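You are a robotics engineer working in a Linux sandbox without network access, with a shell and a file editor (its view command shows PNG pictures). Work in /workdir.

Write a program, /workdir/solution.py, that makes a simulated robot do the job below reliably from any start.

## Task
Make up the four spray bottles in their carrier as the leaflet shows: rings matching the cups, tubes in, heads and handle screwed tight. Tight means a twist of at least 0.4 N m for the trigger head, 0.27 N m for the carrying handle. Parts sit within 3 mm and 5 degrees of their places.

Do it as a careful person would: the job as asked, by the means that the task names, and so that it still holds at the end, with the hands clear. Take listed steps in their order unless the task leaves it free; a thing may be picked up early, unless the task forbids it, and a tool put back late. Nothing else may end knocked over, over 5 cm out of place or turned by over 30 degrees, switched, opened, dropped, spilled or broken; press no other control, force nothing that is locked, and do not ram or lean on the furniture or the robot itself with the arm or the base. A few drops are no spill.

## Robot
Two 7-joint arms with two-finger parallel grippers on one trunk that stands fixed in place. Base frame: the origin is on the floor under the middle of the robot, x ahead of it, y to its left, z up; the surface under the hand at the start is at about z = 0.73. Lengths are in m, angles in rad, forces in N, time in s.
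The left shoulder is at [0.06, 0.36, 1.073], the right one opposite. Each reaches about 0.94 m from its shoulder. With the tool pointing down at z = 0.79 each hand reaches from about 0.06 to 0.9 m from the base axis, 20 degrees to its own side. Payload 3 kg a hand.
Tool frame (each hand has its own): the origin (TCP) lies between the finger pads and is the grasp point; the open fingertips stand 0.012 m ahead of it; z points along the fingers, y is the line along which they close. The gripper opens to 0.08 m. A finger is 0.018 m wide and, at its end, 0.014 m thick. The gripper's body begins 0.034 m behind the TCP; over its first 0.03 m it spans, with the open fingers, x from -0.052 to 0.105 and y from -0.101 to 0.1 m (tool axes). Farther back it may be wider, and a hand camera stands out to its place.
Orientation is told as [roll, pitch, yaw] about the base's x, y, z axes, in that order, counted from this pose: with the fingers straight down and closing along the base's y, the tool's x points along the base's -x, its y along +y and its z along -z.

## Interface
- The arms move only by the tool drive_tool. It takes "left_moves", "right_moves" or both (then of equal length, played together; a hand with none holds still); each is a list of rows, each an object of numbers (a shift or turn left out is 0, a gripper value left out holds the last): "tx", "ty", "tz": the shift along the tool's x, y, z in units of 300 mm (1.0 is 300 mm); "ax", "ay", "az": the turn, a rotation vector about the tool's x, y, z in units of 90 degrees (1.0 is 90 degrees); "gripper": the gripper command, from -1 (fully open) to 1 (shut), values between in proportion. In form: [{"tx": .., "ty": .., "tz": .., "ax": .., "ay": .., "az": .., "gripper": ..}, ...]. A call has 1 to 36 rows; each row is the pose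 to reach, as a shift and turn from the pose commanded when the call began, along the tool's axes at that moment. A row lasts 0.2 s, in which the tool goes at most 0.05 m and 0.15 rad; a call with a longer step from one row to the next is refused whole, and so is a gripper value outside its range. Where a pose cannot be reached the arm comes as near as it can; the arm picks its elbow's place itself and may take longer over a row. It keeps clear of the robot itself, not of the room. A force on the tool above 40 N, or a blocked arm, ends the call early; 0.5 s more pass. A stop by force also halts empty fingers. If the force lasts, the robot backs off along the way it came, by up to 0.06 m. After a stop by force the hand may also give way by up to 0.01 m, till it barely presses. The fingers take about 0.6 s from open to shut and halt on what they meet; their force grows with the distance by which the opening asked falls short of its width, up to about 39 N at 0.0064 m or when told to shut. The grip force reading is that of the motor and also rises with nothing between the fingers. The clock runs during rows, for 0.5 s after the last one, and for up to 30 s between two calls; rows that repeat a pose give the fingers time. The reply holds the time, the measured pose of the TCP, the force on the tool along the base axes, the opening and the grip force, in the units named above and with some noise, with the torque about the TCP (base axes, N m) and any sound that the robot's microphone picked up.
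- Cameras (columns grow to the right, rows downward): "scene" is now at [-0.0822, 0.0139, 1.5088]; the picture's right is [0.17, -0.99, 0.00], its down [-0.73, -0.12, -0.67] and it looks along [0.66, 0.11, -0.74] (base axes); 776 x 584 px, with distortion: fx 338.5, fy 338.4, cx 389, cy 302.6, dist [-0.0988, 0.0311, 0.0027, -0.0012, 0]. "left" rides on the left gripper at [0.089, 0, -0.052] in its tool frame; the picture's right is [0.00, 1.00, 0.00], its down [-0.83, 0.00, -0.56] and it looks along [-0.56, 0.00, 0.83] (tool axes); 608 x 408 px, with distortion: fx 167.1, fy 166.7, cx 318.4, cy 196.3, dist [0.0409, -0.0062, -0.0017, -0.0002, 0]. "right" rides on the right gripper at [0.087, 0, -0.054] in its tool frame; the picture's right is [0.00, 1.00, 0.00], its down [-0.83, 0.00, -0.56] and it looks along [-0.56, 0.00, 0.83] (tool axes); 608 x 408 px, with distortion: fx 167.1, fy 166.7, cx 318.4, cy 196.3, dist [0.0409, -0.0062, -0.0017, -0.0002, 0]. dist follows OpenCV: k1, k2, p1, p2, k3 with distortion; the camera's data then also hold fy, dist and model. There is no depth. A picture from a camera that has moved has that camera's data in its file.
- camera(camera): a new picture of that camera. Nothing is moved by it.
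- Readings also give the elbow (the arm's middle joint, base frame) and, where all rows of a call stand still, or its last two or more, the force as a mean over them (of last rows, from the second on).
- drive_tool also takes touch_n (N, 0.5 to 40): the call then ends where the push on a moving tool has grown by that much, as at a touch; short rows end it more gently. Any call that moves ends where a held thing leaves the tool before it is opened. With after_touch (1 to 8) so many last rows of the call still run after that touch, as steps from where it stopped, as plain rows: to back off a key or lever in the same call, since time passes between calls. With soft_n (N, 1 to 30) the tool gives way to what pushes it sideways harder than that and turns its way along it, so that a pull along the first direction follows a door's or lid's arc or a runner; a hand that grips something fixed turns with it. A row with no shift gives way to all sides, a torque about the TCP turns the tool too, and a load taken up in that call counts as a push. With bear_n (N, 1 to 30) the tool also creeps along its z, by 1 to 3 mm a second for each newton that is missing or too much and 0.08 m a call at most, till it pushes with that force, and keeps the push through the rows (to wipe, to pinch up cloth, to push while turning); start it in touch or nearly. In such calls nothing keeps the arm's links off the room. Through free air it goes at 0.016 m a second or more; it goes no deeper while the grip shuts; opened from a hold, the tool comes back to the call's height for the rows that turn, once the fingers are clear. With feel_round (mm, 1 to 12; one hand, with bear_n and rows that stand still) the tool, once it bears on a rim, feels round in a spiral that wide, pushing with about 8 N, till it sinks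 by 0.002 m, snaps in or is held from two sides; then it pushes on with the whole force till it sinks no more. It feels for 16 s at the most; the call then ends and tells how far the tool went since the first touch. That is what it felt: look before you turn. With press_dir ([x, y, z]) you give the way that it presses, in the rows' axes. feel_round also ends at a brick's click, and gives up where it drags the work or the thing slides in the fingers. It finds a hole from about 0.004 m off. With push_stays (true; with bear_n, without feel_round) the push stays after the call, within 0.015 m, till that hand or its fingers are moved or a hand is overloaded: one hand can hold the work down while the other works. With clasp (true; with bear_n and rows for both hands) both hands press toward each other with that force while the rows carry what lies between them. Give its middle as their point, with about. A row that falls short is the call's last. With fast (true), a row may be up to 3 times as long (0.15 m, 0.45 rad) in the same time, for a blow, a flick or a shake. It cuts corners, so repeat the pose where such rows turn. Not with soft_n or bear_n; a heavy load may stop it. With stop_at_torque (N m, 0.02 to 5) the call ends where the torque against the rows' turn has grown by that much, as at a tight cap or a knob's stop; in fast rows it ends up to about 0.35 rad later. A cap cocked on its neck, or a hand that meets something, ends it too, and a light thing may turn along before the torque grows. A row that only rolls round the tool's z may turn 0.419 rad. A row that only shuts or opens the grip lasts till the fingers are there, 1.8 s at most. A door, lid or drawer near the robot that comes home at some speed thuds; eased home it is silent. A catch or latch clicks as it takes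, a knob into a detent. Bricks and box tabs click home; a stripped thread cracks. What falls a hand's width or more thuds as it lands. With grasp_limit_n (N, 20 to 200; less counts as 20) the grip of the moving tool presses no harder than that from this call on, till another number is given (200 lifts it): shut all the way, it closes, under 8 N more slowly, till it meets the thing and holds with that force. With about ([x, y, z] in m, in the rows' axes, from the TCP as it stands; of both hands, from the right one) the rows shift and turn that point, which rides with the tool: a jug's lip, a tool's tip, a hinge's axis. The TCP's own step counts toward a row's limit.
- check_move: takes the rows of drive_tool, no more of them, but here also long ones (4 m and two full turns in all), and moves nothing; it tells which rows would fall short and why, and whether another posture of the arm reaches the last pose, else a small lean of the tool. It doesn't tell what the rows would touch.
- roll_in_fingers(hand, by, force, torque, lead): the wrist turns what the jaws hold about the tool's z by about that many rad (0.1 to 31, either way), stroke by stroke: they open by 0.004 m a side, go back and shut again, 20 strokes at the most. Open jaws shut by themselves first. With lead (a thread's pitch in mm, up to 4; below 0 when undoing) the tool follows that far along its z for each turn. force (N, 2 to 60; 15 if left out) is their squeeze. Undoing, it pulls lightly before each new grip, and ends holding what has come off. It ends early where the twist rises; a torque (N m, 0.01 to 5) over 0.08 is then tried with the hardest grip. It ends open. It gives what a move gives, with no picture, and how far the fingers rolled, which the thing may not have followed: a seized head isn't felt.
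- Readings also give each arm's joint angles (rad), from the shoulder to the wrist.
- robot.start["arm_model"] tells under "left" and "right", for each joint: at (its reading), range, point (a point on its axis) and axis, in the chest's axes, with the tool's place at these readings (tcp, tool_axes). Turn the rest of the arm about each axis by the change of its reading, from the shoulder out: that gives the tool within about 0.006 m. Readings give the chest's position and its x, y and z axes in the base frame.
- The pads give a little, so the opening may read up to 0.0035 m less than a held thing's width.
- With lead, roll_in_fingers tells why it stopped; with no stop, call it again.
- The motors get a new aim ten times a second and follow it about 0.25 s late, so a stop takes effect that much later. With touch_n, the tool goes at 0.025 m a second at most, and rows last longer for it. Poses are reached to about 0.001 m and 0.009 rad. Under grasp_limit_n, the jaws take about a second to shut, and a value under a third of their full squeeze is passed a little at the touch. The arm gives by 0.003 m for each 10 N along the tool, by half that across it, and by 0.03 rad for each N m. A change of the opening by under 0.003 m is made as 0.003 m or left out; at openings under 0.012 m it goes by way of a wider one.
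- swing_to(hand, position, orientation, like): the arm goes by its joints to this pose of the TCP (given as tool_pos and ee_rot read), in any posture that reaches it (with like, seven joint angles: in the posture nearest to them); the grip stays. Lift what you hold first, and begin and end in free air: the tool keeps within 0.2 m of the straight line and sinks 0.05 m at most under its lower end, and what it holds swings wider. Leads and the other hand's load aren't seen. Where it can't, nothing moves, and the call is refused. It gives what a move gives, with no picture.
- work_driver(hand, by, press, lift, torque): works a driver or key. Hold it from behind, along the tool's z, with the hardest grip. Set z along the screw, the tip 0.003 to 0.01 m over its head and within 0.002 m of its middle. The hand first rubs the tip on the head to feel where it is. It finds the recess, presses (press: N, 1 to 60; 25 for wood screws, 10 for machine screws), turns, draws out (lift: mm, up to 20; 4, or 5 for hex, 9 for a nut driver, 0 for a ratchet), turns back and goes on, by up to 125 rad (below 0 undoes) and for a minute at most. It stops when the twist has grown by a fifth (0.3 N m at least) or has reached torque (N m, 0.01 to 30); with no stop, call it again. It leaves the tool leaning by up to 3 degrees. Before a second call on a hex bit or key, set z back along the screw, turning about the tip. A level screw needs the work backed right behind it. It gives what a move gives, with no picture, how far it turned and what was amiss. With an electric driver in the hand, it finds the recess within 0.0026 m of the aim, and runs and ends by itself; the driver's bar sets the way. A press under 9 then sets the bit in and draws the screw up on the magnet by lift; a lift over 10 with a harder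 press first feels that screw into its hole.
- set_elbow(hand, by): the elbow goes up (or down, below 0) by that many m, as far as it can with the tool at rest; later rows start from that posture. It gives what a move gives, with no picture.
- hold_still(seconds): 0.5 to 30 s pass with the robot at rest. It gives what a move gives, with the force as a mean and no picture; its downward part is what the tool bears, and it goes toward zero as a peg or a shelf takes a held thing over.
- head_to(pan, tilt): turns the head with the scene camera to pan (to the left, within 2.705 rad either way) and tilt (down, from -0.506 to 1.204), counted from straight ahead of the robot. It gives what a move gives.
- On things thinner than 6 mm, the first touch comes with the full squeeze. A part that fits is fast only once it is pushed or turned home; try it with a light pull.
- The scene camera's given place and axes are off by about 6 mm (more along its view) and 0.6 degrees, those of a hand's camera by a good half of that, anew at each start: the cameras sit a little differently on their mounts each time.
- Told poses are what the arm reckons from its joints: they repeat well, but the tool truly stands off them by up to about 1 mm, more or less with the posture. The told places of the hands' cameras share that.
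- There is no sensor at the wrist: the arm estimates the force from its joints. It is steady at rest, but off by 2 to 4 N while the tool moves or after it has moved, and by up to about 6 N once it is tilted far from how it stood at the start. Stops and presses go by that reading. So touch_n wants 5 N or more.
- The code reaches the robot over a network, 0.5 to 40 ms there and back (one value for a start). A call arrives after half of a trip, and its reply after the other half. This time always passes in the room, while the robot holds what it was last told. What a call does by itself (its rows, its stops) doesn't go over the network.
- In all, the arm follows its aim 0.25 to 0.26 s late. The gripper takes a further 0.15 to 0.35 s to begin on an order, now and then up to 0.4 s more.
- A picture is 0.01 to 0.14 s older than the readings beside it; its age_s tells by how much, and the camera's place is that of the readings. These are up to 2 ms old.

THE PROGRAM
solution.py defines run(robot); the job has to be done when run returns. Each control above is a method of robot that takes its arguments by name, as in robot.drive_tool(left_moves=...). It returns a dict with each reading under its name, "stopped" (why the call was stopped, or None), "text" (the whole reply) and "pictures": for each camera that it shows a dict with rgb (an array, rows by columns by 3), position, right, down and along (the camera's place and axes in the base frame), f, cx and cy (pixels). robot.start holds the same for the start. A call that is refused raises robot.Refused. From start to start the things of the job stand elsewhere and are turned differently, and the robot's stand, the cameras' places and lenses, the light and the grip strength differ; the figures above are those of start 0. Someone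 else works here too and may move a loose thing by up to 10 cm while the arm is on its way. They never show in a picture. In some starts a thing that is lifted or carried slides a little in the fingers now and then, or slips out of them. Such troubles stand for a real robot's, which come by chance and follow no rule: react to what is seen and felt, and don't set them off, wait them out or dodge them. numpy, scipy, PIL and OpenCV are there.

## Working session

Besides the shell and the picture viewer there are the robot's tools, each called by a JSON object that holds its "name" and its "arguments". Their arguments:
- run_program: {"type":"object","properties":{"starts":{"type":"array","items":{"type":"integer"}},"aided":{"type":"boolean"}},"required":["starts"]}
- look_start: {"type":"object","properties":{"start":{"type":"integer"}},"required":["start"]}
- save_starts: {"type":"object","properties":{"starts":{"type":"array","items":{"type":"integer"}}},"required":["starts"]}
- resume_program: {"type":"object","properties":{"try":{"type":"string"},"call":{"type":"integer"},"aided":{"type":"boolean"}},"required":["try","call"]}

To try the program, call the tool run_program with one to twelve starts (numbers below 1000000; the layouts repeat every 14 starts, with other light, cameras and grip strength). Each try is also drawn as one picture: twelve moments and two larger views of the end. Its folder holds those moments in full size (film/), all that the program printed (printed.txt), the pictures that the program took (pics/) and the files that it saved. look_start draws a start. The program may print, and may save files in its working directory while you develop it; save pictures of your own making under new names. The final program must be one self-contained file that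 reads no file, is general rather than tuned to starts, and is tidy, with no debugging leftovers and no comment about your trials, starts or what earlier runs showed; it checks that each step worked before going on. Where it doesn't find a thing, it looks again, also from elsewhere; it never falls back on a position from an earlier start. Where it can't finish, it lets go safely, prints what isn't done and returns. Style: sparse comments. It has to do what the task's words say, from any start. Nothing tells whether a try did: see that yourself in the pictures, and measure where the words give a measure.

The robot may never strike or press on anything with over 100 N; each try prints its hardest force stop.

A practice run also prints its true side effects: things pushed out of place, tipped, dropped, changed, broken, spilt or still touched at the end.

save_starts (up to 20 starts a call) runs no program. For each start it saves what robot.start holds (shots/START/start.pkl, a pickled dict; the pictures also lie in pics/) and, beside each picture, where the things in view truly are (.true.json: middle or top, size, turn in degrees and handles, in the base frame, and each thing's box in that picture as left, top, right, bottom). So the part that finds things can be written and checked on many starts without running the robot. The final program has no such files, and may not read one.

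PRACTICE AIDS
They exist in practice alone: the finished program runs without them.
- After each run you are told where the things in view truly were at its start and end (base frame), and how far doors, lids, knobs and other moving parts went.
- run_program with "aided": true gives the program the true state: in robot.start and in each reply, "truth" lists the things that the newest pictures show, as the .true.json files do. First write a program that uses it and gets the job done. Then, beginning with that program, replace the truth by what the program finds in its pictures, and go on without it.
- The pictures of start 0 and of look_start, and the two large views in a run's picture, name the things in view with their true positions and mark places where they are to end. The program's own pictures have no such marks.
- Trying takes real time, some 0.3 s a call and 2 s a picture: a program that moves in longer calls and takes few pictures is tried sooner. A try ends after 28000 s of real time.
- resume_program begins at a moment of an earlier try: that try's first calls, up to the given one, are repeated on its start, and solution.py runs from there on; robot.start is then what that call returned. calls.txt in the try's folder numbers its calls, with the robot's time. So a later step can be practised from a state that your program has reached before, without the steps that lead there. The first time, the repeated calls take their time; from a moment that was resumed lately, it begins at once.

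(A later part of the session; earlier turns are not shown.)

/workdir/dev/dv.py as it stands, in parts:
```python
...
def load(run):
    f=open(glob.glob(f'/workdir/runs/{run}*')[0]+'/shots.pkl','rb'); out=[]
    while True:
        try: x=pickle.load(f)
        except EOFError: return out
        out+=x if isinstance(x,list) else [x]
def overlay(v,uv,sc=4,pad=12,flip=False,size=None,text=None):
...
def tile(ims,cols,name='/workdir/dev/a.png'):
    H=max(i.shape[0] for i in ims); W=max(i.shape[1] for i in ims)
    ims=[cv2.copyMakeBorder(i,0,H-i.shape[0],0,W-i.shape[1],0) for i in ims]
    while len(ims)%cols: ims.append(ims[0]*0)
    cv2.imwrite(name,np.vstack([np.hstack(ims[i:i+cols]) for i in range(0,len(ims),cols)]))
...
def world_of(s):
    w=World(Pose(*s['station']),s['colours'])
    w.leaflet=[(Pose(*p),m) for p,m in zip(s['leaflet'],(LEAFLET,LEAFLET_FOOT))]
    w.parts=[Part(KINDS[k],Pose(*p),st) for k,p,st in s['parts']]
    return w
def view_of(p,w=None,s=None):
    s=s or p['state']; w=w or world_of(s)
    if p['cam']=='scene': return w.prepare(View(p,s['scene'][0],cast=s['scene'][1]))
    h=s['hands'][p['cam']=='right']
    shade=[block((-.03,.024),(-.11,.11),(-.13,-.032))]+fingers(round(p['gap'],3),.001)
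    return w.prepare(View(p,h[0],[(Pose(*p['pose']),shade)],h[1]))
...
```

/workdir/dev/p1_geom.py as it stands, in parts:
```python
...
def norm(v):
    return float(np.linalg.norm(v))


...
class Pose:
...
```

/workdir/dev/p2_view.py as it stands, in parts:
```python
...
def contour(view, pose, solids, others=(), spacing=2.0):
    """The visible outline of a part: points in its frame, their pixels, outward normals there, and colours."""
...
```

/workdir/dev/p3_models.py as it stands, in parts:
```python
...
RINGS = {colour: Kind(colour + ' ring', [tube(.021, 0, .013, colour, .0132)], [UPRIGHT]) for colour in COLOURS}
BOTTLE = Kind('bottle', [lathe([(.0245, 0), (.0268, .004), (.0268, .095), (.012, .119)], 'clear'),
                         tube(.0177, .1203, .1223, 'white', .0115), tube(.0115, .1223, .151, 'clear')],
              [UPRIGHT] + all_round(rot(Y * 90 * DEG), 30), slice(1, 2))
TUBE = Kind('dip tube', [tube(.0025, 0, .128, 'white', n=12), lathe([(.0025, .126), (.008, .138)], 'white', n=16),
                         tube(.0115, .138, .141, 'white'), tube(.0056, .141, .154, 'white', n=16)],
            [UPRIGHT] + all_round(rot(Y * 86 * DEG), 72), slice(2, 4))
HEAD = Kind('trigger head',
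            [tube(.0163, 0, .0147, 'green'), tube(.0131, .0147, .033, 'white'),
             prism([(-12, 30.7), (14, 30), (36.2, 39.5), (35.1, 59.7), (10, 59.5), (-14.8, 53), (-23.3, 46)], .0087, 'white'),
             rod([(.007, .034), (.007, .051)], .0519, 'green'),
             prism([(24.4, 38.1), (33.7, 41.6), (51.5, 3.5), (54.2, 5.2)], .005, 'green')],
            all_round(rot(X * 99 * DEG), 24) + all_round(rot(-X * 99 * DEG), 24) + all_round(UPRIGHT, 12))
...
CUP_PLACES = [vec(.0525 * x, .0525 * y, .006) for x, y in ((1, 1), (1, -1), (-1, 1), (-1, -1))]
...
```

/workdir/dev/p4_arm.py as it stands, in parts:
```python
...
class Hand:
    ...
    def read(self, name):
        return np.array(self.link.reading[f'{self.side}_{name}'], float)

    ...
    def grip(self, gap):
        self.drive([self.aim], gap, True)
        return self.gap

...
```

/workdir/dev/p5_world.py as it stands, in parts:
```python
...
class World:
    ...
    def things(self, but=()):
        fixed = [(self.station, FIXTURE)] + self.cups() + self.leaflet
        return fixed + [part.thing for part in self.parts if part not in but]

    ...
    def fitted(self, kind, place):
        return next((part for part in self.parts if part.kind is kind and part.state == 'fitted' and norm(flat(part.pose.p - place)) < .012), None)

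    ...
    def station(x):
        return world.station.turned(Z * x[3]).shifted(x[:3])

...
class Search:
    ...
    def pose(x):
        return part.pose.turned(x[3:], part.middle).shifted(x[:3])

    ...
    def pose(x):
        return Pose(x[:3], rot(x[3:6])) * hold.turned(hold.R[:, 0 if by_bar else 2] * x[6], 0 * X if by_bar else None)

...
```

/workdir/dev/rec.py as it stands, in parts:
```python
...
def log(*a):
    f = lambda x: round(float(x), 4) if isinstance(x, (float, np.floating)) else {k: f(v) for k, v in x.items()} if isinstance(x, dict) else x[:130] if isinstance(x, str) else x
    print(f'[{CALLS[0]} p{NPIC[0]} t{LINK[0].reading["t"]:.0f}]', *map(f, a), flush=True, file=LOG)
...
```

```bash
cd /workdir/runs; grep -n -B7 "!!" 024_start0/log.txt | grep -v "stands\|found" | cut -d' ' -f2- | cut -c1-150 | sed 's/  */ /g' | head -90
```

```text
p23 t151] shift bottle [0.4286 0.2991 0.7678]
p23 t151] track [ 0.1802 0.9882 -0.197 1.2002 0.1991 0.9732 -0.1526] 0.03
p23 t158] arrived [ 0.164 0.988 -0.171 1.196 0.171 0.969 -0.14 ]
p24 t158] confirm bottle [0.8698 0.3188 0.7568] [-0. 0.0013 0.0004] [ 0.2443 0.4626 -0.212 ] 0.7267
p24 t158] room 0.0057 [ 0.164 0.988 -0.171 1.196 0.171 0.969 -0.14 ] [ 0.0482 1.0936 0. 1.1515 0. 0.8981 -0.0619]
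p24 t162] at grip bottle [ 0.0002 0. -0.0004] None
p24 t164] gap 0.0504 0.053
p24 t165] !! fit: bottle at the red cup: the left hand finds no way
--
p33 t252] gap 0.0228 0.0235
p33 t253] track [-0.6242 0.3731 0.803 2.3213 1.6576 0.9142 -2.617 ] 0.03
p33 t259] arrived [-0.6 0.363 0.778 2.323 1.667 0.922 -2.618]
p34 t259] hold bottle [ 0.0021 -0.0005 -0.0088] [ 0.3643 3.1675 -0.0104] 0.6491
p34 t259] marks [-0.0001 -0.0001 0. ] 0.6364
p34 t266] insert 0.0007 [ 0. -0.0007 0.0007] [ 2.1 -1. 1.4] stopped in row 18 (left hand): the force on the tool changed by as much as was aske
p35 t269] confirm bottle [0.5852 0.109 0.8232] [-0.0026 0.0028 0.0007] [-0.1655 -0.0551 -0.136 ] 0.2667
p35 t269] !! fit: bottle at the red cup: the bottle is not where it should be
--
p84 t1027] track [ 0.4773 -1.0597 -0.2549 2.4829 -0.2235 1.701 0.321 ] -0.0304
p84 t1027] track [ 0.6578 -1.1065 -0.3398 2.4743 -0.3071 1.7417 0.447 ] -0.0765
p84 t1027] track [ 0.5794 -1.0843 -0.3041 2.4784 -0.2709 1.7222 0.3918] -0.0568
p84 t1027] track [ 0.546 -1.0757 -0.2883 2.48 -0.2555 1.7148 0.3685] -0.0482
p84 t1027] track [ 0.6938 -1.1177 -0.3554 2.4723 -0.3235 1.7515 0.4725] -0.0854
p84 t1027] track [ 0.5034 -1.0655 -0.2677 2.4818 -0.2357 1.706 0.339 ] -0.0372
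p84 t1027] track [ 0.5482 -1.0763 -0.2894 2.4799 -0.2565 1.7153 0.37 ] -0.0488
p84 t1027] !! run down: trigger head at the red cup: the right hand finds no way
--
p91 t1201] room 0.0101 [ 0.707 0.536 0.026 1.508 -0.012 1.098 -0.66 ] [ 0.7239 0.6089 0.0001 1.5522 -0. 0.9805 -0.6723]
p91 t1205] at grip trigger head [-0.0002 -0.0003 -0.0002] None
p91 t1206] gap 0.0175 0.0177
p91 t1211] twist -11.803 -0.07 {'left': -0.22, 'right': -0.26} {'left': -0.36, 'right': -0.26}
p91 t1214] twist -15.803 0.435 {'left': -0.73, 'right': 0.24} {'left': -0.36, 'right': -0.26}
p91 t1215] twist -19.803 0.785 {'left': -1.06, 'right': 0.61} {'left': -0.36, 'right': -0.26}
p91 t1218] track [ 0.3567 -1.0369 -0.1935 2.487 -0.1672 1.6816 0.2387] -0.0013
p91 t1222] !! tighten: trigger head at the red cup: the right hand was stopped: stopped in row 11 (right hand): the arm was blocked; the command
--
p100 t1302] gap 0.0175 0.0177
p100 t1305] twist -1.491 -0.055 {'left': -0.12, 'right': -0.23} {'left': -0.31, 'right': -0.31}
p100 t1308] twist -5.491 0.405 {'left': -0.63, 'right': 0.18} {'left': -0.31, 'right': -0.31}
p100 t1310] twist -9.491 0.47 {'left': -0.66, 'right': 0.28} {'left': -0.31, 'right': -0.31}
p100 t1312] twist -13.491 0.44 {'left': -0.76, 'right': 0.12} {'left': -0.31, 'right': -0.31}
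p100 t1314] twist -17.491 0.97 {'left': -1.21, 'right': 0.73} {'left': -0.31, 'right': -0.31}
p100 t1316] track [ 0.3496 -1.0357 -0.1898 2.4873 -0.1638 1.6806 0.2338] 0.0007
p100 t1321] !! tighten: trigger head at the red cup: the right hand was stopped: stopped in row 12 (right hand): the arm was blocked; the command
--
p109 t1404] confirm trigger head [0.5846 0.0901 0.9162] [0.0008 0.0012 0.0003] [ 0.0376 -0.0713 -0.2738] 0.4595
p109 t1404] room 0.01 [ 0.679 0.543 0.058 1.501 -0.031 1.098 -0.663] [ 0.7207 0.615 0.0001 1.5381 -0. 0.9885 -0.6755]
p109 t1408] at grip trigger head [-0.0001 0.0001 0.0006] None
p109 t1409] gap 0.0175 0.0177
p109 t1412] twist -3.094 0.025 {'left': -0.28, 'right': -0.27} {'left': -0.2, 'right': -0.24}
p109 t1414] twist -7.094 0.835 {'left': -0.98, 'right': 0.65} {'left': -0.2, 'right': -0.24}
p109 t1417] track [ 0.3198 -1.0312 -0.1741 2.4881 -0.1499 1.6768 0.2137] 0.0068
p109 t1421] !! tighten: trigger head at the red cup: the right hand was stopped: stopped in row 12 (right hand): the arm was blocked; the command
--
p118 t1501] room 0.01 [ 0.7 0.539 0.026 1.494 -0.017 1.103 -0.656] [ 0.7232 0.6125 0.0001 1.5401 -0. 0.989 -0.673 ]
p118 t1504] at grip trigger head [ 0.0005 -0.0001 0.0001] None
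p118 t1505] gap 0.0175 0.0177
p118 t1509] twist -2.1201 -0.01 {'left': -0.37, 'right': -0.23} {'left': -0.3, 'right': -0.14}
p118 t1510] twist -6.1201 0.675 {'left': -0.99, 'right': 0.52} {'left': -0.3, 'right': -0.14}
p118 t1512] twist -10.1201 0.775 {'left': -1.08, 'right': 0.63} {'left': -0.3, 'right': -0.14}
p118 t1515] track [ 0.3205 -1.0313 -0.1745 2.488 -0.1502 1.6769 0.2142] 0.007
p118 t1519] !! tighten: trigger head at the red cup: the right hand was stopped: stopped in row 12 (right hand): the arm was blocked; the command
--
p127 t1595] confirm trigger head [0.5842 0.0896 0.9166] [0.0008 0.0005 0.0001] [-0.0054 0.008 0.3518] 0.5135
p127 t1595] room 0.0104 [ 0.703 0.541 0.028 1.499 -0.019 1.098 -0.653] [ 0.7225 0.6105 0.0001 1.5437 -0. 0.9874 -0.6737]
p127 t1599] at grip trigger head [ 0.0007 -0.0004 0. ] None
p127 t1600] gap 0.0175 0.0177
p127 t1603] twist -2.6355 0.075 {'left': -0.29, 'right': -0.37} {'left': -0.07, 'right': -0.3}
p127 t1605] twist -6.6355 0.79 {'left': -0.97, 'right': 0.38} {'left': -0.07, 'right': -0.3}
p127 t1608] track [ 0.3087 -1.0296 -0.1682 2.4884 -0.1447 1.6755 0.2062] 0.0097
p127 t1612] !! tighten: trigger head at the red cup: the right hand was stopped: stopped in row 12 (right hand): the arm was blocked; the command
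--
p137 t1723] gap 0.0175 0.0177
p137 t1731] === step 31 fit trigger head 3 cpu 284 wall 4728
p137 t1731] pick trigger head right [ 0.5249 -0.0888 0.7556] -85 0.0306 0.5313 1.0
p137 t1734] elbow [ 0.206 0.188 0.258 2.04 -0.068 0.909 -1.066] [ 0.386 0.183 0.072 2.04 -0.024 0.908 -1.098] 0.0002
p137 t1734] track [ 0.0247 -1.0084 -0.0139 2.4919 -0.0118 1.658 0.0165] 0.03
p137 t1738] arrived [ 0.07 -1.009 -0.04 2.491 -0.033 1.662 0.044]
p137 t1738] track [ 0.5719 0.4414 -0.0035 2.156 -0.1727 0.745 -0.492 ] 0.0266
p137 t1739] !! fit: trigger head at the yellow cup: the right hand was stopped: stopped in row 3 (right hand): the arm was blocked; the commanded
--
p151 t1987] elbow [ 1.007 0.368 -0.445 1.817 0.185 0.986 1.794] [ 0.6 0.337 0.005 1.817 -0.009 0.977 1.922] 0.0006
p151 t1987] track [ 0.5363 -1.0733 -0.2837 2.4804 -0.251 1.7127 0.3618] -0.0457
p151 t1987] track [ 0.5363 -1.0733 -0.2837 2.4804 -0.251 1.7127 0.3618] -0.0457
p151 t1987] track [ 0.4973 -1.0641 -0.2648 2.4821 -0.2329 1.7048 0.3348] -0.0357
p151 t1987] track [ 0.6502 -1.1043 -0.3364 2.4748 -0.3036 1.7397 0.4416] -0.0746
p151 t1987] track [ 0.8006 -1.1544 -0.3989 2.4655 -0.3719 1.7843 0.5492] -0.111
p151 t1987] track [ 0.3196 -1.0312 -0.174 2.4881 -0.1498 1.6768 0.2135] 0.0111
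p151 t1994] !! the nozzle stays as it is: the right hand was stopped: stopped in row 20 (right hand): the arm was blocked (forearm on something outsid
--
```

View /workdir/runs/024_start0/film.png

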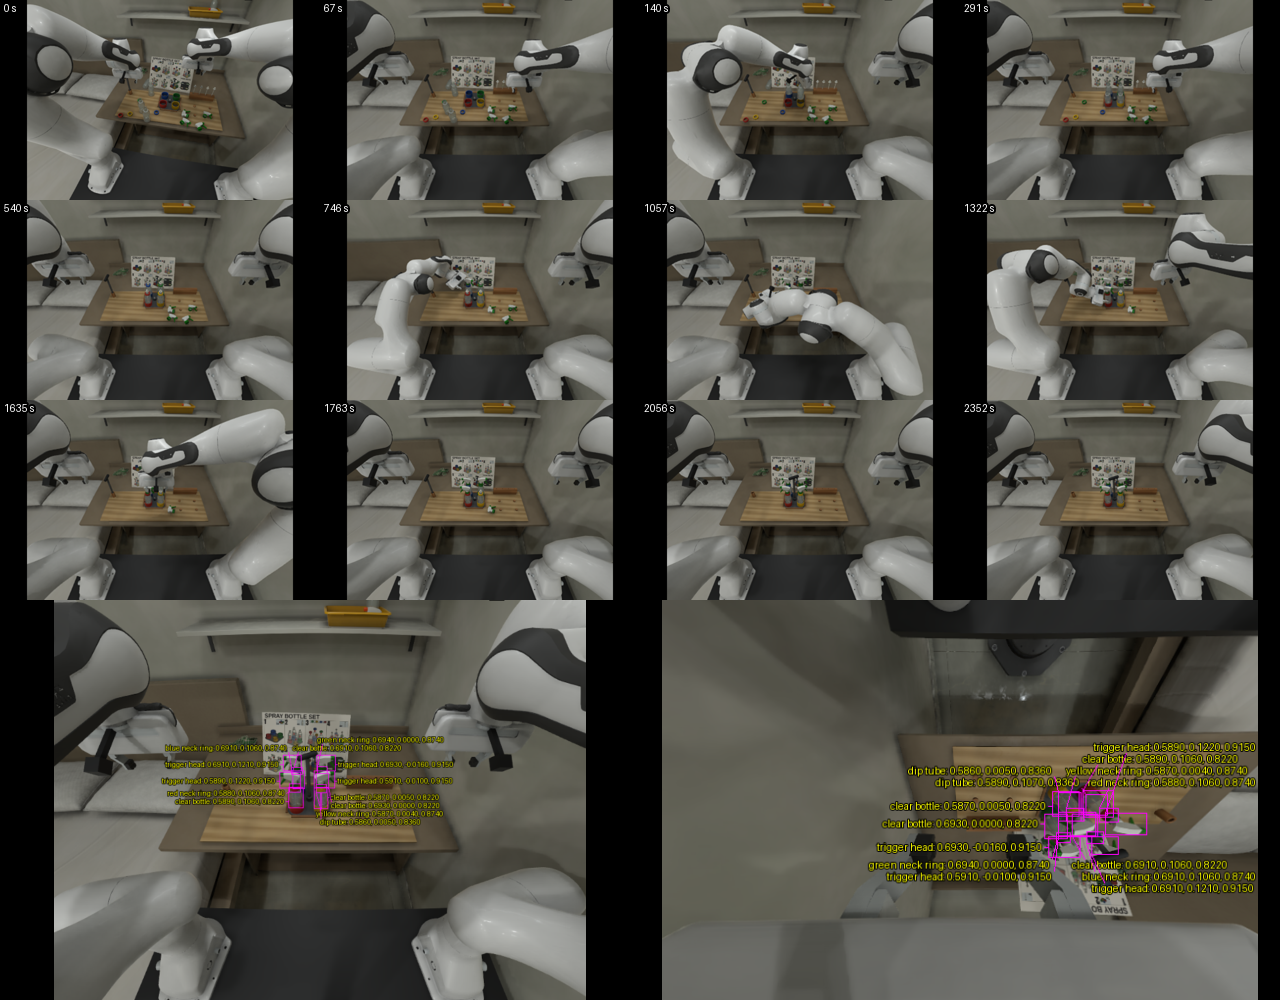

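```bash
cd /workdir/dev; cat > lg.sh <<'E'
#!/bin/bash
# lg.sh run_start [from-pattern] [lines] [width]
grep -v "\] home\|\] stands\|\] found\|\] track\|\] arrived\|\] elbow\|\] at grip.*None" /workdir/runs/$1/log.txt | sed -n "/${2:-.}/,\$p" | head -${3:-40} | sed 's/stopped in row \([0-9]*\) ([a-z]* hand): the force on the tool changed.*/touch \1/; s/  */ /g; s/\(room [-0-9.]*\).*/\1/; s/\([ []-\?\)0\./\1./g; s/^.[0-9]* //' | cut -c1-${4:-150}
E
./lg.sh 024_start5 "=== step" 62; grep "found bottle" ../runs/024_start5/log.txt | head -12 | cut -c1-130
```

```text
p14 t72] === step 0 fit bottle 1 cpu 11 wall 94
p14 t72] pick bottle left [.8449 .3037 .8058] -15 .0235 .3068 1.0
p15 t84] confirm bottle [.8439 .3036 .8063] [-.001 -.0001 .0005] [ .4189 -.1031 -.6161] .7193
p15 t84] room .0155
p15 t89] gap .023 .0235
p16 t95] hold bottle [-.0001 -.0009 -.0007] [ .5842 -.9932 .7879] .8137
p16 t95] marks [.0003 .0004 .0007] .875
p16 t103] insert .002 [.0004 .0001 .002 ] [ 1.1 -.4 -.3] touch 17
p17 t106] confirm bottle [ .744 -.0468 .8226] [-.0001 .0006 .0001] [-.0092 .0229 .7519] .2826
p17 t106] !! fit: bottle at the green cup: the bottle is not where it should be
p24 t130] === step 1 fit bottle 1 cpu 30 wall 206
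p24 t130] pick bottle left [.7305 .1738 .8167] -15 .0235 .3493 1.0
p25 t149] confirm bottle [.7311 .1744 .8167] [.0006 .0005 .0001] [ .0556 -.0412 .7761] .5096
p25 t149] room .0154
p25 t154] gap .0234 .0235
p26 t159] hold bottle [ .0071 -.0006 -.0018] [.2643 3.6871 .0927] .6634
p26 t159] marks [ .0015 -.0005 .001 ] .4408
p26 t164] insert .0393 [.0005 .0001 .0393] [ 1.6 -.4 -1.1] touch 7
p27 t168] hold bottle [-.0122 .0022 .0015] [-.809 -5.057 .119] .6224
p27 t168] marks [ .0009 -.0001 .0005] .5636
p28 t171] hold bottle [-.0397 -.0011 .0015] [ .4022 -14.6025 -.4614] .6218
p28 t171] marks [ .0013 -.0003 .0004] .4955
p28 t171] !! fit: bottle at the green cup: the bottle can not be put in place as it is held
p49 t303] === step 2 fit bottle 1 cpu 122 wall 554
p49 t303] pick bottle left [.6704 .2591 .8171] -15 .0235 .3707 1.0
p50 t336] confirm bottle [.6705 .2592 .8174] [.0001 .0001 .0003] [ .0646 -.1196 1.5668] .4877
p50 t336] room .0154
p50 t341] gap .0234 .0235
p51 t346] hold bottle [ .0307 .0007 -.012 ] [ .1525 12.3871 .8615] .7897
p51 t346] marks [ .0017 -.0005 .0012] .6574
p52 t349] hold bottle [ .0087 -.0009 -.0058] [ .5935 4.2344 -.19 ] .6552
p52 t349] marks [ .0014 -.0002 .0001] .5513
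p53 t352] hold bottle [ .0237 .0012 -.0181] [-1.6797 13.2282 -1.2708] .744
p53 t352] marks [ .0012 -.0004 -.0001] .91
p53 t359] insert .0373 [-.0004 -.0001 .0373] [ .9 4.4 -1.9] touch 7
p54 t364] hold bottle [ .0048 .0009 -.0015] [-.0436 1.7811 .3528] .5149
p54 t364] marks [ .0018 -.0002 -.0001] .6476
p54 t371] insert .0307 [.0015 .0041 .0307] [ 2.6 2.5 -2.3] touch 8
p54 t376] insert .0365 [.0008 .0015 .0365] [ 3.7 3.5 -1.8] touch 7
p54 t381] insert .0366 [-.0001 .0006 .0366] [ 3.1 4.8 -1.7] touch 7
p54 t387] insert .0316 [.0012 .0023 .0316] [2.9 5.2 .3] touch 9
p54 t392] insert .031 [.0011 .0027 .031 ] [3.1 5.4 .1] touch 8
p54 t397] insert .0374 [.0007 .0019 .0374] [2.5 4.3 .4] touch 7
p54 t402] insert .0338 [.0007 .0028 .0338] [3. 4.9 .1] touch 8
p55 t406] hold bottle [-.0265 .0011 .0278] [ -.4819 -15.9128 -.088 ] .5198
p55 t406] marks [ .0016 .0005 -.0002] .3175
p56 t408] hold bottle [ .0054 -.0028 .0025] [ 1.034 .55 -.2403] .5354
p56 t408] marks [ .0019 . -.0001] .209
p56 t414] insert .0288 [ .0005 -.0004 .0288] [ 1.3 .3 -.6] touch 9
p56 t419] insert .0281 [.001 .0004 .0281] [ 1.8 .2 -1.5] touch 9
p56 t424] insert .0279 [ .0011 -.0001 .0279] [ 1.3 .6 -2. ] touch 9
p56 t430] insert .0275 [ .0011 -.0001 .0275] [ 1.2 .2 -1.7] touch 10
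p56 t436] insert .0276 [.0002 .0002 .0276] [ 2.1 1. -2.4] touch 9
p56 t442] insert .0279 [ .0003 -.0003 .0279] [ 2.2 -.9 -.3] touch 10
p56 t447] insert .0281 [.0005 .0001 .0281] [ .7 -.2 -.8] touch 8
p56 t452] insert .0282 [-.0008 -.0005 .0282] [ 1.7 .1 -.8] touch 9
p56 t456] insert .0287 [ .0003 -.0001 .0287] [ 2.1 .9 -.4] touch 9
p56 t462] insert .0288 [ .0006 -.0002 .0288] [ 1.9 1.7 -.9] touch 10
p56 t466] insert .028 [.0009 .0002 .028 ] [ 1.7 .7 -2.2] touch 9
p57 t470] hold bottle [-.0084 . .0049] [-.1028 -2.6453 -.1575] .4855
p57 t470] marks [ .0009 -.0004 -.0001] .3011
p57 t476] insert .0271 [-.0002 -.0001 .0271] [ 2.3 1.6 -1.2] touch 9
[51 p14 t72] found bottle loose [0.6704 0.2589 0.817 ] [-0.0011  0.0051  1.    ] 0.7752 0.7106
[51 p14 t72] found bottle loose [0.8449 0.3037 0.8058] [-0.0025  0.0007  1.    ] 0.7274 0.6641
[51 p14 t72] found bottle loose [0.7306 0.1737 0.8166] [ 0.003  -0.0005  1.    ] 0.7234 0.5917
[51 p14 t72] found bottle loose [0.5373 0.3781 0.817 ] [-0.001   0.0018  1.    ] 0.7113 0.6521
[94 p24 t130] found bottle loose [0.6704 0.2589 0.8168] [0.0019 0.0069 1.    ] 0.7808 0.7202
[94 p24 t130] found bottle loose [0.7305 0.1738 0.8167] [0.0029 0.0008 1.    ] 0.7428 0.6314
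[94 p24 t130] found bottle loose [0.5373 0.3783 0.817 ] [-0.0021  0.001   1.    ] 0.7137 0.6589
[94 p24 t130] found bottle loose [ 0.8248 -0.217   0.7603] [-0.032  -0.9995 -0.002 ] 0.3299 0.1152
[94 p24 t130] found bottle stray [1.1265 0.8099 0.8934] [-0.3047 -0.5511 -0.7768] 1.6602 0.7174
[150 p35 t207] found bottle loose [0.6705 0.259  0.8168] [0.0018 0.005  1.    ] 0.7621 0.679
[150 p35 t207] found bottle loose [0.5373 0.3783 0.8168] [-0.0016  0.0005  1.    ] 0.7174 0.6416
[150 p35 t207] found bottle loose [0.7063 0.169  0.7689] [ 0.9933  0.1128 -0.0251] 0.7255 0.3408
```

View /workdir/runs/024_start5/film.png

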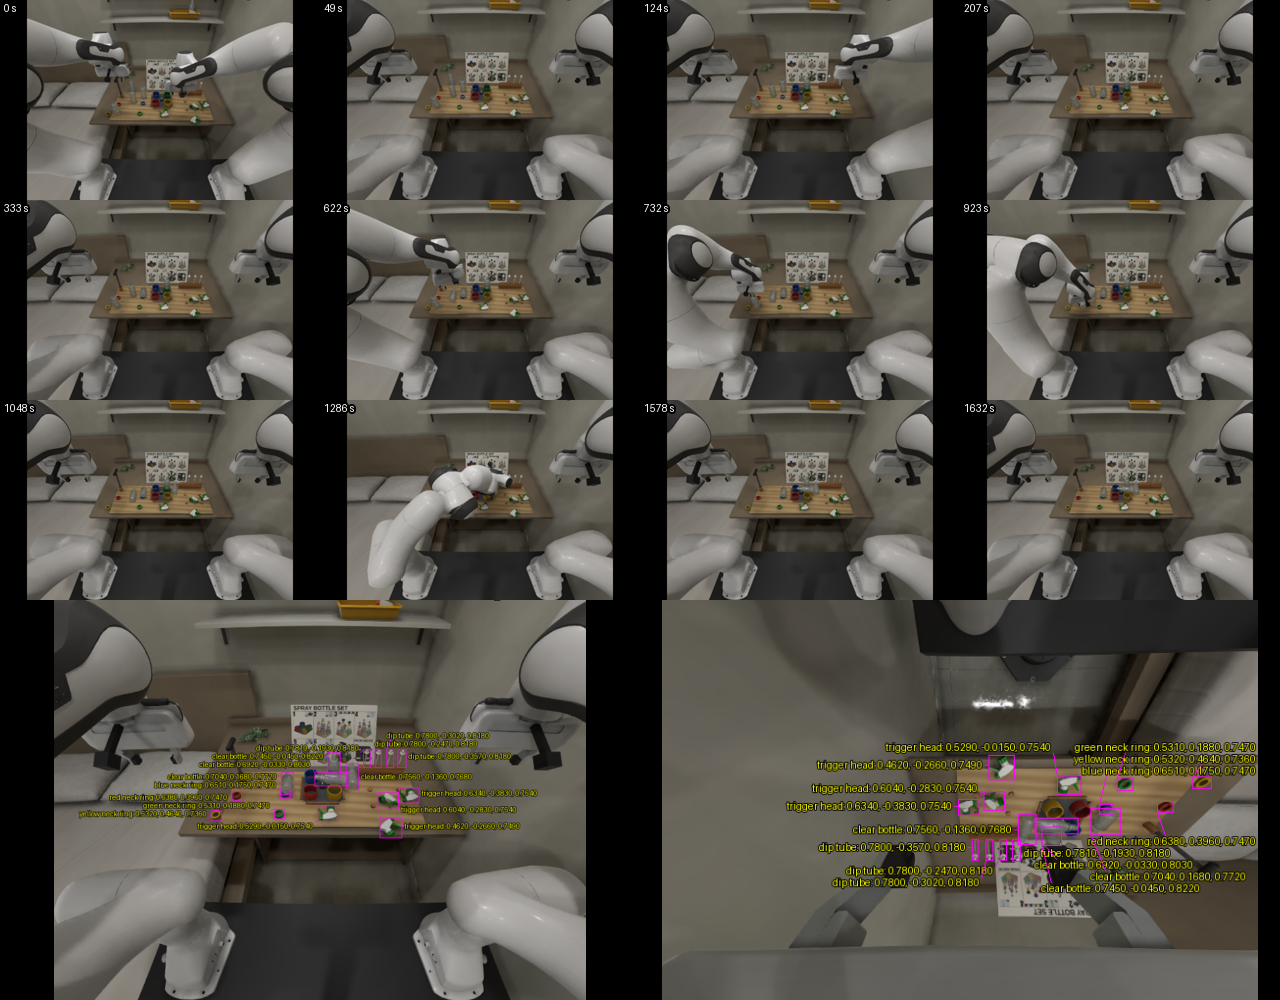

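```bash
cd /workdir/dev; grep "stands bottle" ../runs/024_start5/log.txt | head -8 | cut -c1-100; grep -h "confirm bottle" ../runs/024*/log.txt | awk '{print $NF}' | tr '\n' ' '; echo; ./lg.sh 024_start3 "step.*dip tube" 12; cat > y26.py <<'E'
from dv import *
ims=[]
def show(run,i,kind,near,top):
    p=load(run)[i]; w=world_of(p['state']); v=view_of(p,w)
    part=min((q for q in w.parts if q.kind is kind),key=lambda q:norm(q.pose.p[:2]-near))
    ims.append(overlay(v,contour(v,part.pose,kind.top if top else kind.solids,w.things([part]))[1],size=400,pad=40 if top else 20))
show('024_start5',16,BOTTLE,(.745,-.045),1)
show('024_start0',34,BOTTLE,(.585,.109),1)
import re
n=[int(m) for m in re.findall(r'p(\d+) t\d+\] confirm dip',open('../runs/024_start3/log.txt').read())]
show('024_start3',n[0]-1,TUBE,(.83,-.24),0); show('024_start3',n[1]-1,TUBE,(.83,-.24),0)
tile(ims,4)
E
python y26.py
```

```text
[94 p24 t130] stands bottle fitted [ 0.0025 -0.0013  0.0005] 0.0267
[94 p24 t130] stands bottle fitted [0.0005 0.     0.0001] 0.3235
[94 p24 t130] stands bottle fitted [-0.0006 -0.0005 -0.0002] 0.0262
[94 p24 t130] stands bottle fitted [-0.0001  0.0015 -0.    ] 0.0326
[150 p35 t207] stands bottle fitted [ 0.0027 -0.0019  0.0002] 0.0428
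[150 p35 t207] stands bottle fitted [-0.      0.0007 -0.0001] 0.3235
[150 p35 t207] stands bottle fitted [-0.0011  0.0015 -0.0001] 0.0
[150 p35 t207] stands bottle fitted [-0.0001  0.001  -0.    ] 0.0233
0.7042 0.4948 0.7482 0.6429 0.6977 0.8061 0.7267 0.6827 0.6268 0.2667 0.6619 0.6403 0.6907 0.6286 0.8041 0.5931 0.7732 0.6148 0.9121 0.4615 0.3146 0.7078 0.506 0.5 0.7193 0.2826 0.5096 0.4877 0.7769 0.8512 0.5049 0.5583 0.8125 0.52 0.7484 0.58 0.6923 0.8163 0.9369 0.7097 0.7945 0.64 0.5887 0.6099 0.7835 0.7114 0.5567 0.531 0.8958 
p67 t511] === step 9 fit dip tube 0 cpu 97 wall 921
p67 t511] pick dip tube right [ .8313 -.2426 .8188] -24 .01 .5056 1.0
p68 t520] confirm dip tube [ .8331 -.2419 .8189] [.0018 .0007 .0001] [-.0358 .0568 -.2809] .1839
p68 t520] !! fit: dip tube at the blue cup: the dip tube is not where it should be
p75 t548] === step 10 fit dip tube 0 cpu 107 wall 990
p75 t548] pick dip tube right [ .8325 -.2423 .8186] -24 .01 .5029 1.0
p76 t559] confirm dip tube [ .8325 -.2423 .8186] [-. . .] [.0364 .0271 .4876] .1609
p76 t559] !! fit: dip tube at the blue cup: the dip tube is not where it should be
p83 t588] === step 11 fit dip tube 0 cpu 116 wall 1059
p83 t588] pick dip tube right [ .831 -.2428 .8192] -24 .01 .5115 1.0
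p84 t600] confirm dip tube [ .8341 -.2475 .8191] [ .0031 -.0047 -.0001] [.109 .074 .212] .1977
p84 t600] !! fit: dip tube at the blue cup: the dip tube is not where it should be
```

View /workdir/dev/a.png

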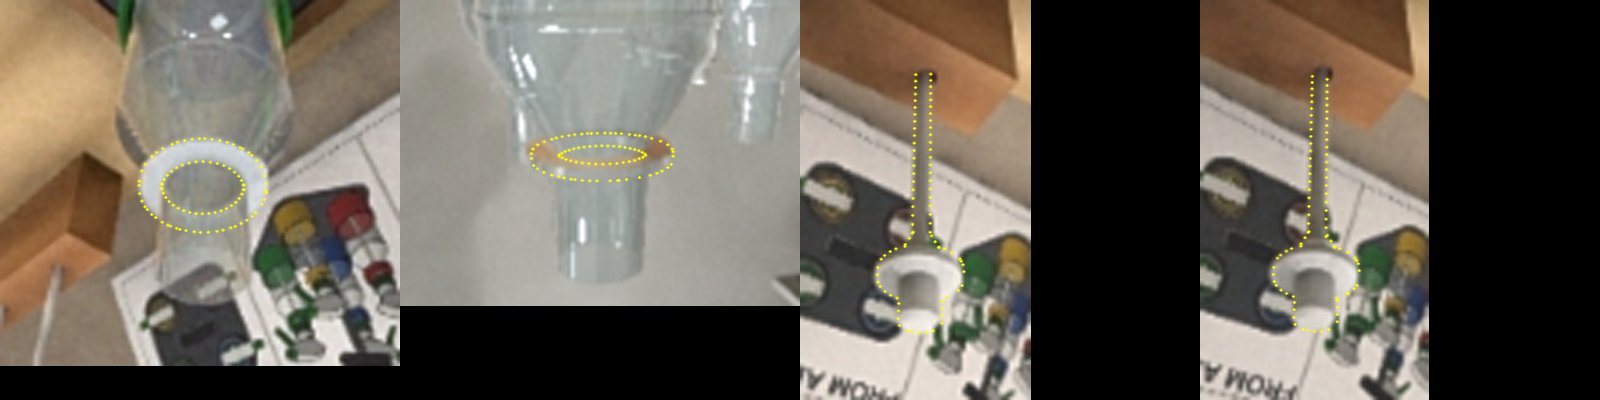

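```bash
cd /workdir/dev; ./lg.sh 024_start9 "step.*fit trigger" 64 140 | grep -v "marks\|insert .0[0-9][0-9]* .*touch" 
```

```text
p59 t488] === step 13 fit trigger head 0 cpu 47 wall 867
p59 t488] pick trigger head right [ .4056 -.4946 .754 ] -55 .0306 1.3567 1.0
p60 t495] confirm trigger head [ .4067 -.4934 .7554] [.0011 .0012 .0014] [-.3581 .2323 .2158] .7321
p60 t495] room .0048
p60 t500] gap .0308 .0306
p61 t510] hold trigger head [-.0003 .0003 -.0002] [-.0005 -.8775 .1745] .8559
p62 t520] hold trigger head [-.0003 .0001 -.0001] [ .2493 -.229 .4172] .9138
p63 t560] confirm trigger head [ .6509 -.0363 .9204] [-.0027 -.0018 -.0001] [ .003 -.0129 1.2471] .0
p63 t560] !! fit: trigger head at the blue cup: the trigger head is not where it should be
p84 t693] === step 14 fit trigger head 0 cpu 157 wall 1324
p84 t693] pick trigger head right [ .4344 -.2977 .7571] -55 .0306 1.7446 1.0
p85 t727] confirm trigger head [ .4353 -.2974 .7577] [.0009 .0003 .0006] [-2.1602 1.4189 1.6033] .8529
p85 t727] room .0021
p85 t730] at grip trigger head [.0124 .0073 .0168] touch 4
p85 t730] !! fit: trigger head at the blue cup: the fingers met something on their way to the trigger head
p106 t864] === step 15 fit trigger head 0 cpu 263 wall 1647
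p106 t864] pick trigger head right [ .5504 -.3448 .7571] -55 .0306 1.8455 1.0
p107 t899] confirm trigger head [ .5499 -.344 .7572] [-.0004 .0007 .0002] [-.4918 -.5618 1.1451] .6374
p107 t899] room .0021
p107 t902] at grip trigger head [-.001 .0131 .0176] touch 5
p107 t902] !! fit: trigger head at the blue cup: the fingers met something on their way to the trigger head
p128 t1037] === step 16 fit trigger head 0 cpu 379 wall 1975
p128 t1037] pick trigger head right [ .4342 -.2963 .7568] 70 .0306 1.8876 1.0
p129 t1076] confirm trigger head [ .4342 -.2972 .7569] [ . -.0009 .0001] [-.8814 .5215 .2005] .6117
p129 t1076] room .0034
p129 t1081] gap .0308 .0306
p130 t1093] hold trigger head [ .0011 .0002 -.0025] [-.4065 -1.5385 .3804] .7004
p130 t1102] insert -.0107 [-.0002 .0007 -.0107] [-1.6 .7 . ] None
p131 t1106] hold trigger head [ . -.0002 -.0003] [-.0138 -.2166 .1372] .6914
p131 t1115] insert -.01 [ .0003 -.0004 -.01 ] [-.8 1.9 -2.2] None
p131 t1122] insert -.0099 [ . -.0001 -.0099] [-.8 -.2 -.2] None
p131 t1130] insert -.0106 [ .0008 . -.0106] [-2.2 1.5 -.4] None
p131 t1138] insert -.0095 [ .0008 .0001 -.0095] [-.2 1. -1.1] None
p131 t1145] insert -.0104 [ .0002 -.0004 -.0104] [-2.3 -.8 .1] None
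p131 t1153] insert -.0099 [-.0003 -.0004 -.0099] [-2.5 1.4 -1.7] None
p131 t1161] insert -.0105 [ .0008 -.0003 -.0105] [-.3 .9 -1.5] None
p132 t1166] hold trigger head [-.0003 -.0001 .0011] [-6.9985 -.3739 2.6767] .6894
p132 t1172] insert -.0102 [-.0003 .0002 -.0102] [ .8 1.7 -.4] None
p132 t1179] insert -.0094 [ .0005 -.0003 -.0094] [-1.5 .6 .7] None
p132 t1187] insert -.0102 [-.0003 -.0001 -.0102] [-1.4 -.2 .1] None
p132 t1195] insert -.0103 [-.0004 -. -.0103] [ .3 .9 -.4] None
p132 t1203] insert -.0107 [ .0002 -. -.0107] [-.9 1. -1.1] None
p132 t1211] insert -.0108 [-.0001 .0002 -.0108] [ .1 -.1 .1] None
p132 t1218] insert -.0106 [ .0005 -.0004 -.0106] [-.6 . .9] None
p132 t1225] insert -.0101 [-. -.0006 -.0101] [-.1 .6 .1] None
p132 t1233] insert -.0105 [-.0008 .0004 -.0105] [-.4 . 1.1] None
p132 t1241] insert -.0098 [ .0004 -. -.0098] [ .6 1.6 -.4] None
p132 t1248] insert -.0096 [ .0002 -.0006 -.0096] [ .1 -1.6 .2] None
p132 t1251] !! fit: trigger head at the blue cup: the trigger head can not be put in place as it is held
p139 t1304] === step 17 fit trigger head 0 cpu 412 wall 2434
p139 t1304] pick trigger head right [ .4334 -.2972 .7562] -55 .0306 3.0064 1.0
p140 t1338] confirm trigger head [ .4342 -.2964 .7573] [.0008 .0008 .0011] [-.8396 .4726 1.6566] .8129
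```

```bash
cd /workdir/dev; grep -B9 "!!" ../runs/024_start8/log.txt | grep -v "stands\|found" | cut -d' ' -f2- | cut -c1-150 | sed 's/  */ /g' | tail -34;  grep -B5 "!! fit: yellow" ../runs/024_start3/log.txt | cut -c1-150
```

```text
p33 t262] !! fit: red ring at the red cup: the red ring slipped out of the fingers
--
p60 t511] arrived [ 0.131 0.503 0.367 1.847 0.906 1.11 -2.173]
p60 t512] elbow [ 0.131 0.503 0.367 1.847 0.906 1.11 -2.173] [ 0.421 0.478 0.033 1.829 1.035 1.21 -2.229] 0.0006
p61 t512] hold trigger head [ 0.0011 -0.0002 0.0006] [-0.2323 5.5363 -0.1601] 0.386
p61 t512] marks [-0.0007 0.001 0.0006] 0.6763
p61 t512] track [ 0.3771 0.5104 0.0493 1.8183 1.1027 1.2772 -2.2826] 0.03
p61 t514] arrived [ 0.372 0.511 0.054 1.819 1.1 1.278 -2.285]
p62 t514] hold trigger head [-0.0008 0.0001 -0.0005] [-0.1739 3.6531 -0.1958] 0.434
p62 t514] marks [-0.0007 0.0005 0.0005] 0.7092
p62 t522] insert 0.005 [0.001 0.0002 0.005 ] [-0.8 -1.8 -0.8] stopped in row 12 (right hand): the force on the tool changed by as much as was asked; 
p62 t524] !! fit: trigger head at the blue cup: the trigger head can not be put in place as it is held
--
p93 t1267] room 0.0001 [ 0.524 0.461 -0.73 2.351 0.667 0.745 -1.422] [-0.2189 0.4747 -0.0001 2.3829 0.2614 0.4788 -1.1377]
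p93 t1271] at grip trigger head [0.0001 0.0003 0. ] None
p93 t1272] gap 0.0302 0.0306
p93 t1275] elbow [ 0.497 0.52 -0.667 2.349 0.717 0.721 -1.47 ] [-0.229 0.398 0.007 2.386 0.216 0.581 -1.126] 0.0006
p93 t1275] track [ 0.8131 1.0599 0.4878 1.1504 -0.51 1.215 -1.5696] 0.0235
p93 t1286] arrived [ 0.82 1.065 0.48 1.145 -0.511 1.213 -1.564]
p93 t1287] elbow [ 0.82 1.065 0.48 1.145 -0.511 1.213 -1.564] [ 1.098 0.998 0.033 1.162 -0.093 1.148 -1.74 ] 0.0002
p93 t1293] pick trigger head left [0.3994 0.2647 0.7547] 70 0.0306 1.0221 1.0
p93 t1293] track [ 0.4209 -1.0489 -0.2265 2.4847 -0.1973 1.692 0.2827] 0.0145
p93 t1300] !! fit: trigger head at the yellow cup: the right hand was stopped: stopped in row 21 (right hand): the arm was blocked; the commande
--
p120 t1868] confirm handle [0.4895 0.006 0.8839] [-0.0002 0.0012 0.0001] [0.0948 0.0239 0.2144] 0.7321
p120 t1868] room 0.018 [ 0.632 0.075 0.075 2.046 -0.005 1.025 -1.171] [ 0.7036 0.1455 0. 2.1184 0.0001 0.8776 -1.1755]
p120 t1872] at grip handle [-0.0002 -0.0001 -0.0002] None
p120 t1874] gap 0.0209 0.021
p120 t1878] handle -2.5784 [0.4899 0.005 0.9846] [ 0.7 -2.4 -0.9] -0.23 -0.17 0.0207 stop
p120 t1879] handle -4.5784 [0.49 0.0051 0.9845] [ 0. -2.7 3.1] -0.23 0.47 0.0207 None
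p120 t1881] handle -6.5784 [0.4897 0.0055 0.9845] [ 0.5 -2.1 2.7] -0.23 0.84 0.0209 None
p120 t1884] track [ 0.1185 -1.0121 -0.0654 2.4914 -0.0555 1.6611 0.0792] 0.03
p120 t1888] arrived [ 0.119 -1.011 -0.066 2.489 -0.058 1.662 0.077]
p120 t1888] !! done
[264 p55 t417] marks [ 0.0003 -0.0006  0.0002] 0.8429
[269 p55 t425] insert -0.0002 [ 0.001  -0.0008 -0.0002] [ 0.2 -0.6  2.6] stopped in row 17 (left hand): the force on the tool changed by as much as wa
[272 p56 t428] confirm red ring [0.691  0.0098 0.8735] [-0.0006  0.0017 -0.0001] [-0.9856 -0.5487 -1.3113] 0.8182
[272 p56 t428] === step 7 fit yellow ring 3 cpu 76 wall 748
[272 p56 t428] pick yellow ring left [0.667  0.3592 0.7477] 0 0.0405 0.5787 1.0
[272 p56 t428] !! fit: yellow ring at the yellow cup: the left hand finds no way
```

```bash
cd /workdir/dev; grep "p6[123] t5" ../runs/024_start9/log.txt | cut -c1-140 | sed 's/  */ /g' | cut -d' ' -f2-; cat > y27.py <<'E'
from dv import *
ims=[]
for run,i in (('024_start9',60),('024_start9',61),('024_start9',62),('024_start8',60),('024_start8',61)):
    sh=load(run); p=sh[i]; w=world_of(p['state']); v=view_of(p,w); c=p['cam']=='right'
    uv=[]
    if p['state']['hands'][c][2]:
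        h=Pose(*sh[i+1]['state']['hands'][c][3]); uv.append(contour(v,Pose(*p['pose'])*h,HEAD.solids)[1])
    t=min((q for q in w.parts if q.kind is TUBE),key=lambda q:norm(q.pose.p-w.station(CUP_PLACES[0]))); uv.append(contour(v,t.pose,TUBE.top)[1])
    uv.append(contour(v,*w.fitted(RINGS['blue'],t.pose.p).thing)[1])
    ims.append(overlay(v,uv,size=500,pad=40))
tile(ims,3)
E
python y27.py
```

```text
p61 t510] hold trigger head [-0.0003 0.0003 -0.0002] [-0.0005 -0.8775 0.1745] 0.8559
p61 t510] marks [-0.0026 0.0012 0.0005] 0.7059
p61 t516] insert 0.0071 [ 0.0008 -0.0004 0.0071] [ 2.2 0. -0.5] stopped in row 11 (right hand): the force on the tool changed by as 
p61 t519] track [ 0.1879 0.657 0.0558 1.5259 0.8746 1.4058 -2.2142] 0.03
p61 t520] arrived [ 0.185 0.66 0.059 1.524 0.869 1.407 -2.215]
p62 t520] hold trigger head [-0.0003 0.0001 -0.0001] [ 0.2493 -0.229 0.4172] 0.9138
p62 t520] marks [-0.0024 0.0008 0.0009] 0.6412
p62 t527] insert 0.0079 [0.0005 0.0005 0.0079] [0.3 1.3 1.3] stopped in row 11 (right hand): the force on the tool changed by as much a
p62 t534] insert 0.0079 [0.0005 0.0002 0.0079] [ 1.9 -1.3 1.7] stopped in row 11 (right hand): the force on the tool changed by as muc
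p62 t539] insert 0.008 [ 0.0006 -0.0003 0.008 ] [ 1.7 -0.9 0.1] stopped in row 10 (right hand): the force on the tool changed by as m
p62 t544] insert 0.0079 [ 0.0005 -0.0005 0.0079] [ 1. -1. -0.5] stopped in row 11 (right hand): the force on the tool changed by as 
p62 t550] insert 0.0075 [0.0009 0.0001 0.0075] [ 1. -2.5 1.8] stopped in row 11 (right hand): the force on the tool changed by as muc
p62 t557] insert 0.0027 [ 0.0003 -0.0007 0.0027] [ 0.4 -1.3 -0.6] stopped in row 14 (right hand): the force on the tool changed by as 
p63 t560] confirm trigger head [ 0.6509 -0.0363 0.9204] [-0.0027 -0.0018 -0.0001] [ 0.003 -0.0129 1.2471] 0.0
p63 t560] !! fit: trigger head at the blue cup: the trigger head is not where it should be
p63 t560] track [-0.1876 -1.0167 0.103 2.4907 0.0879 1.6647 -0.1246] 0.03
p63 t565] arrived [-0.194 -1.012 0.103 2.487 0.091 1.665 -0.133]
p63 t565] track [ 0.105 -0.3112 0.4416 2.4478 0.2393 1.1422 0.3996] 0.03
p63 t567] arrived [ 0.113 -0.309 0.435 2.447 0.234 1.143 0.401]
p63 t569] elbow [ 0.113 -0.309 0.435 2.447 0.234 1.143 0.401] [ 0.539 -0.283 0.026 2.452 0.11 1.122 0.506] 0.0002
```

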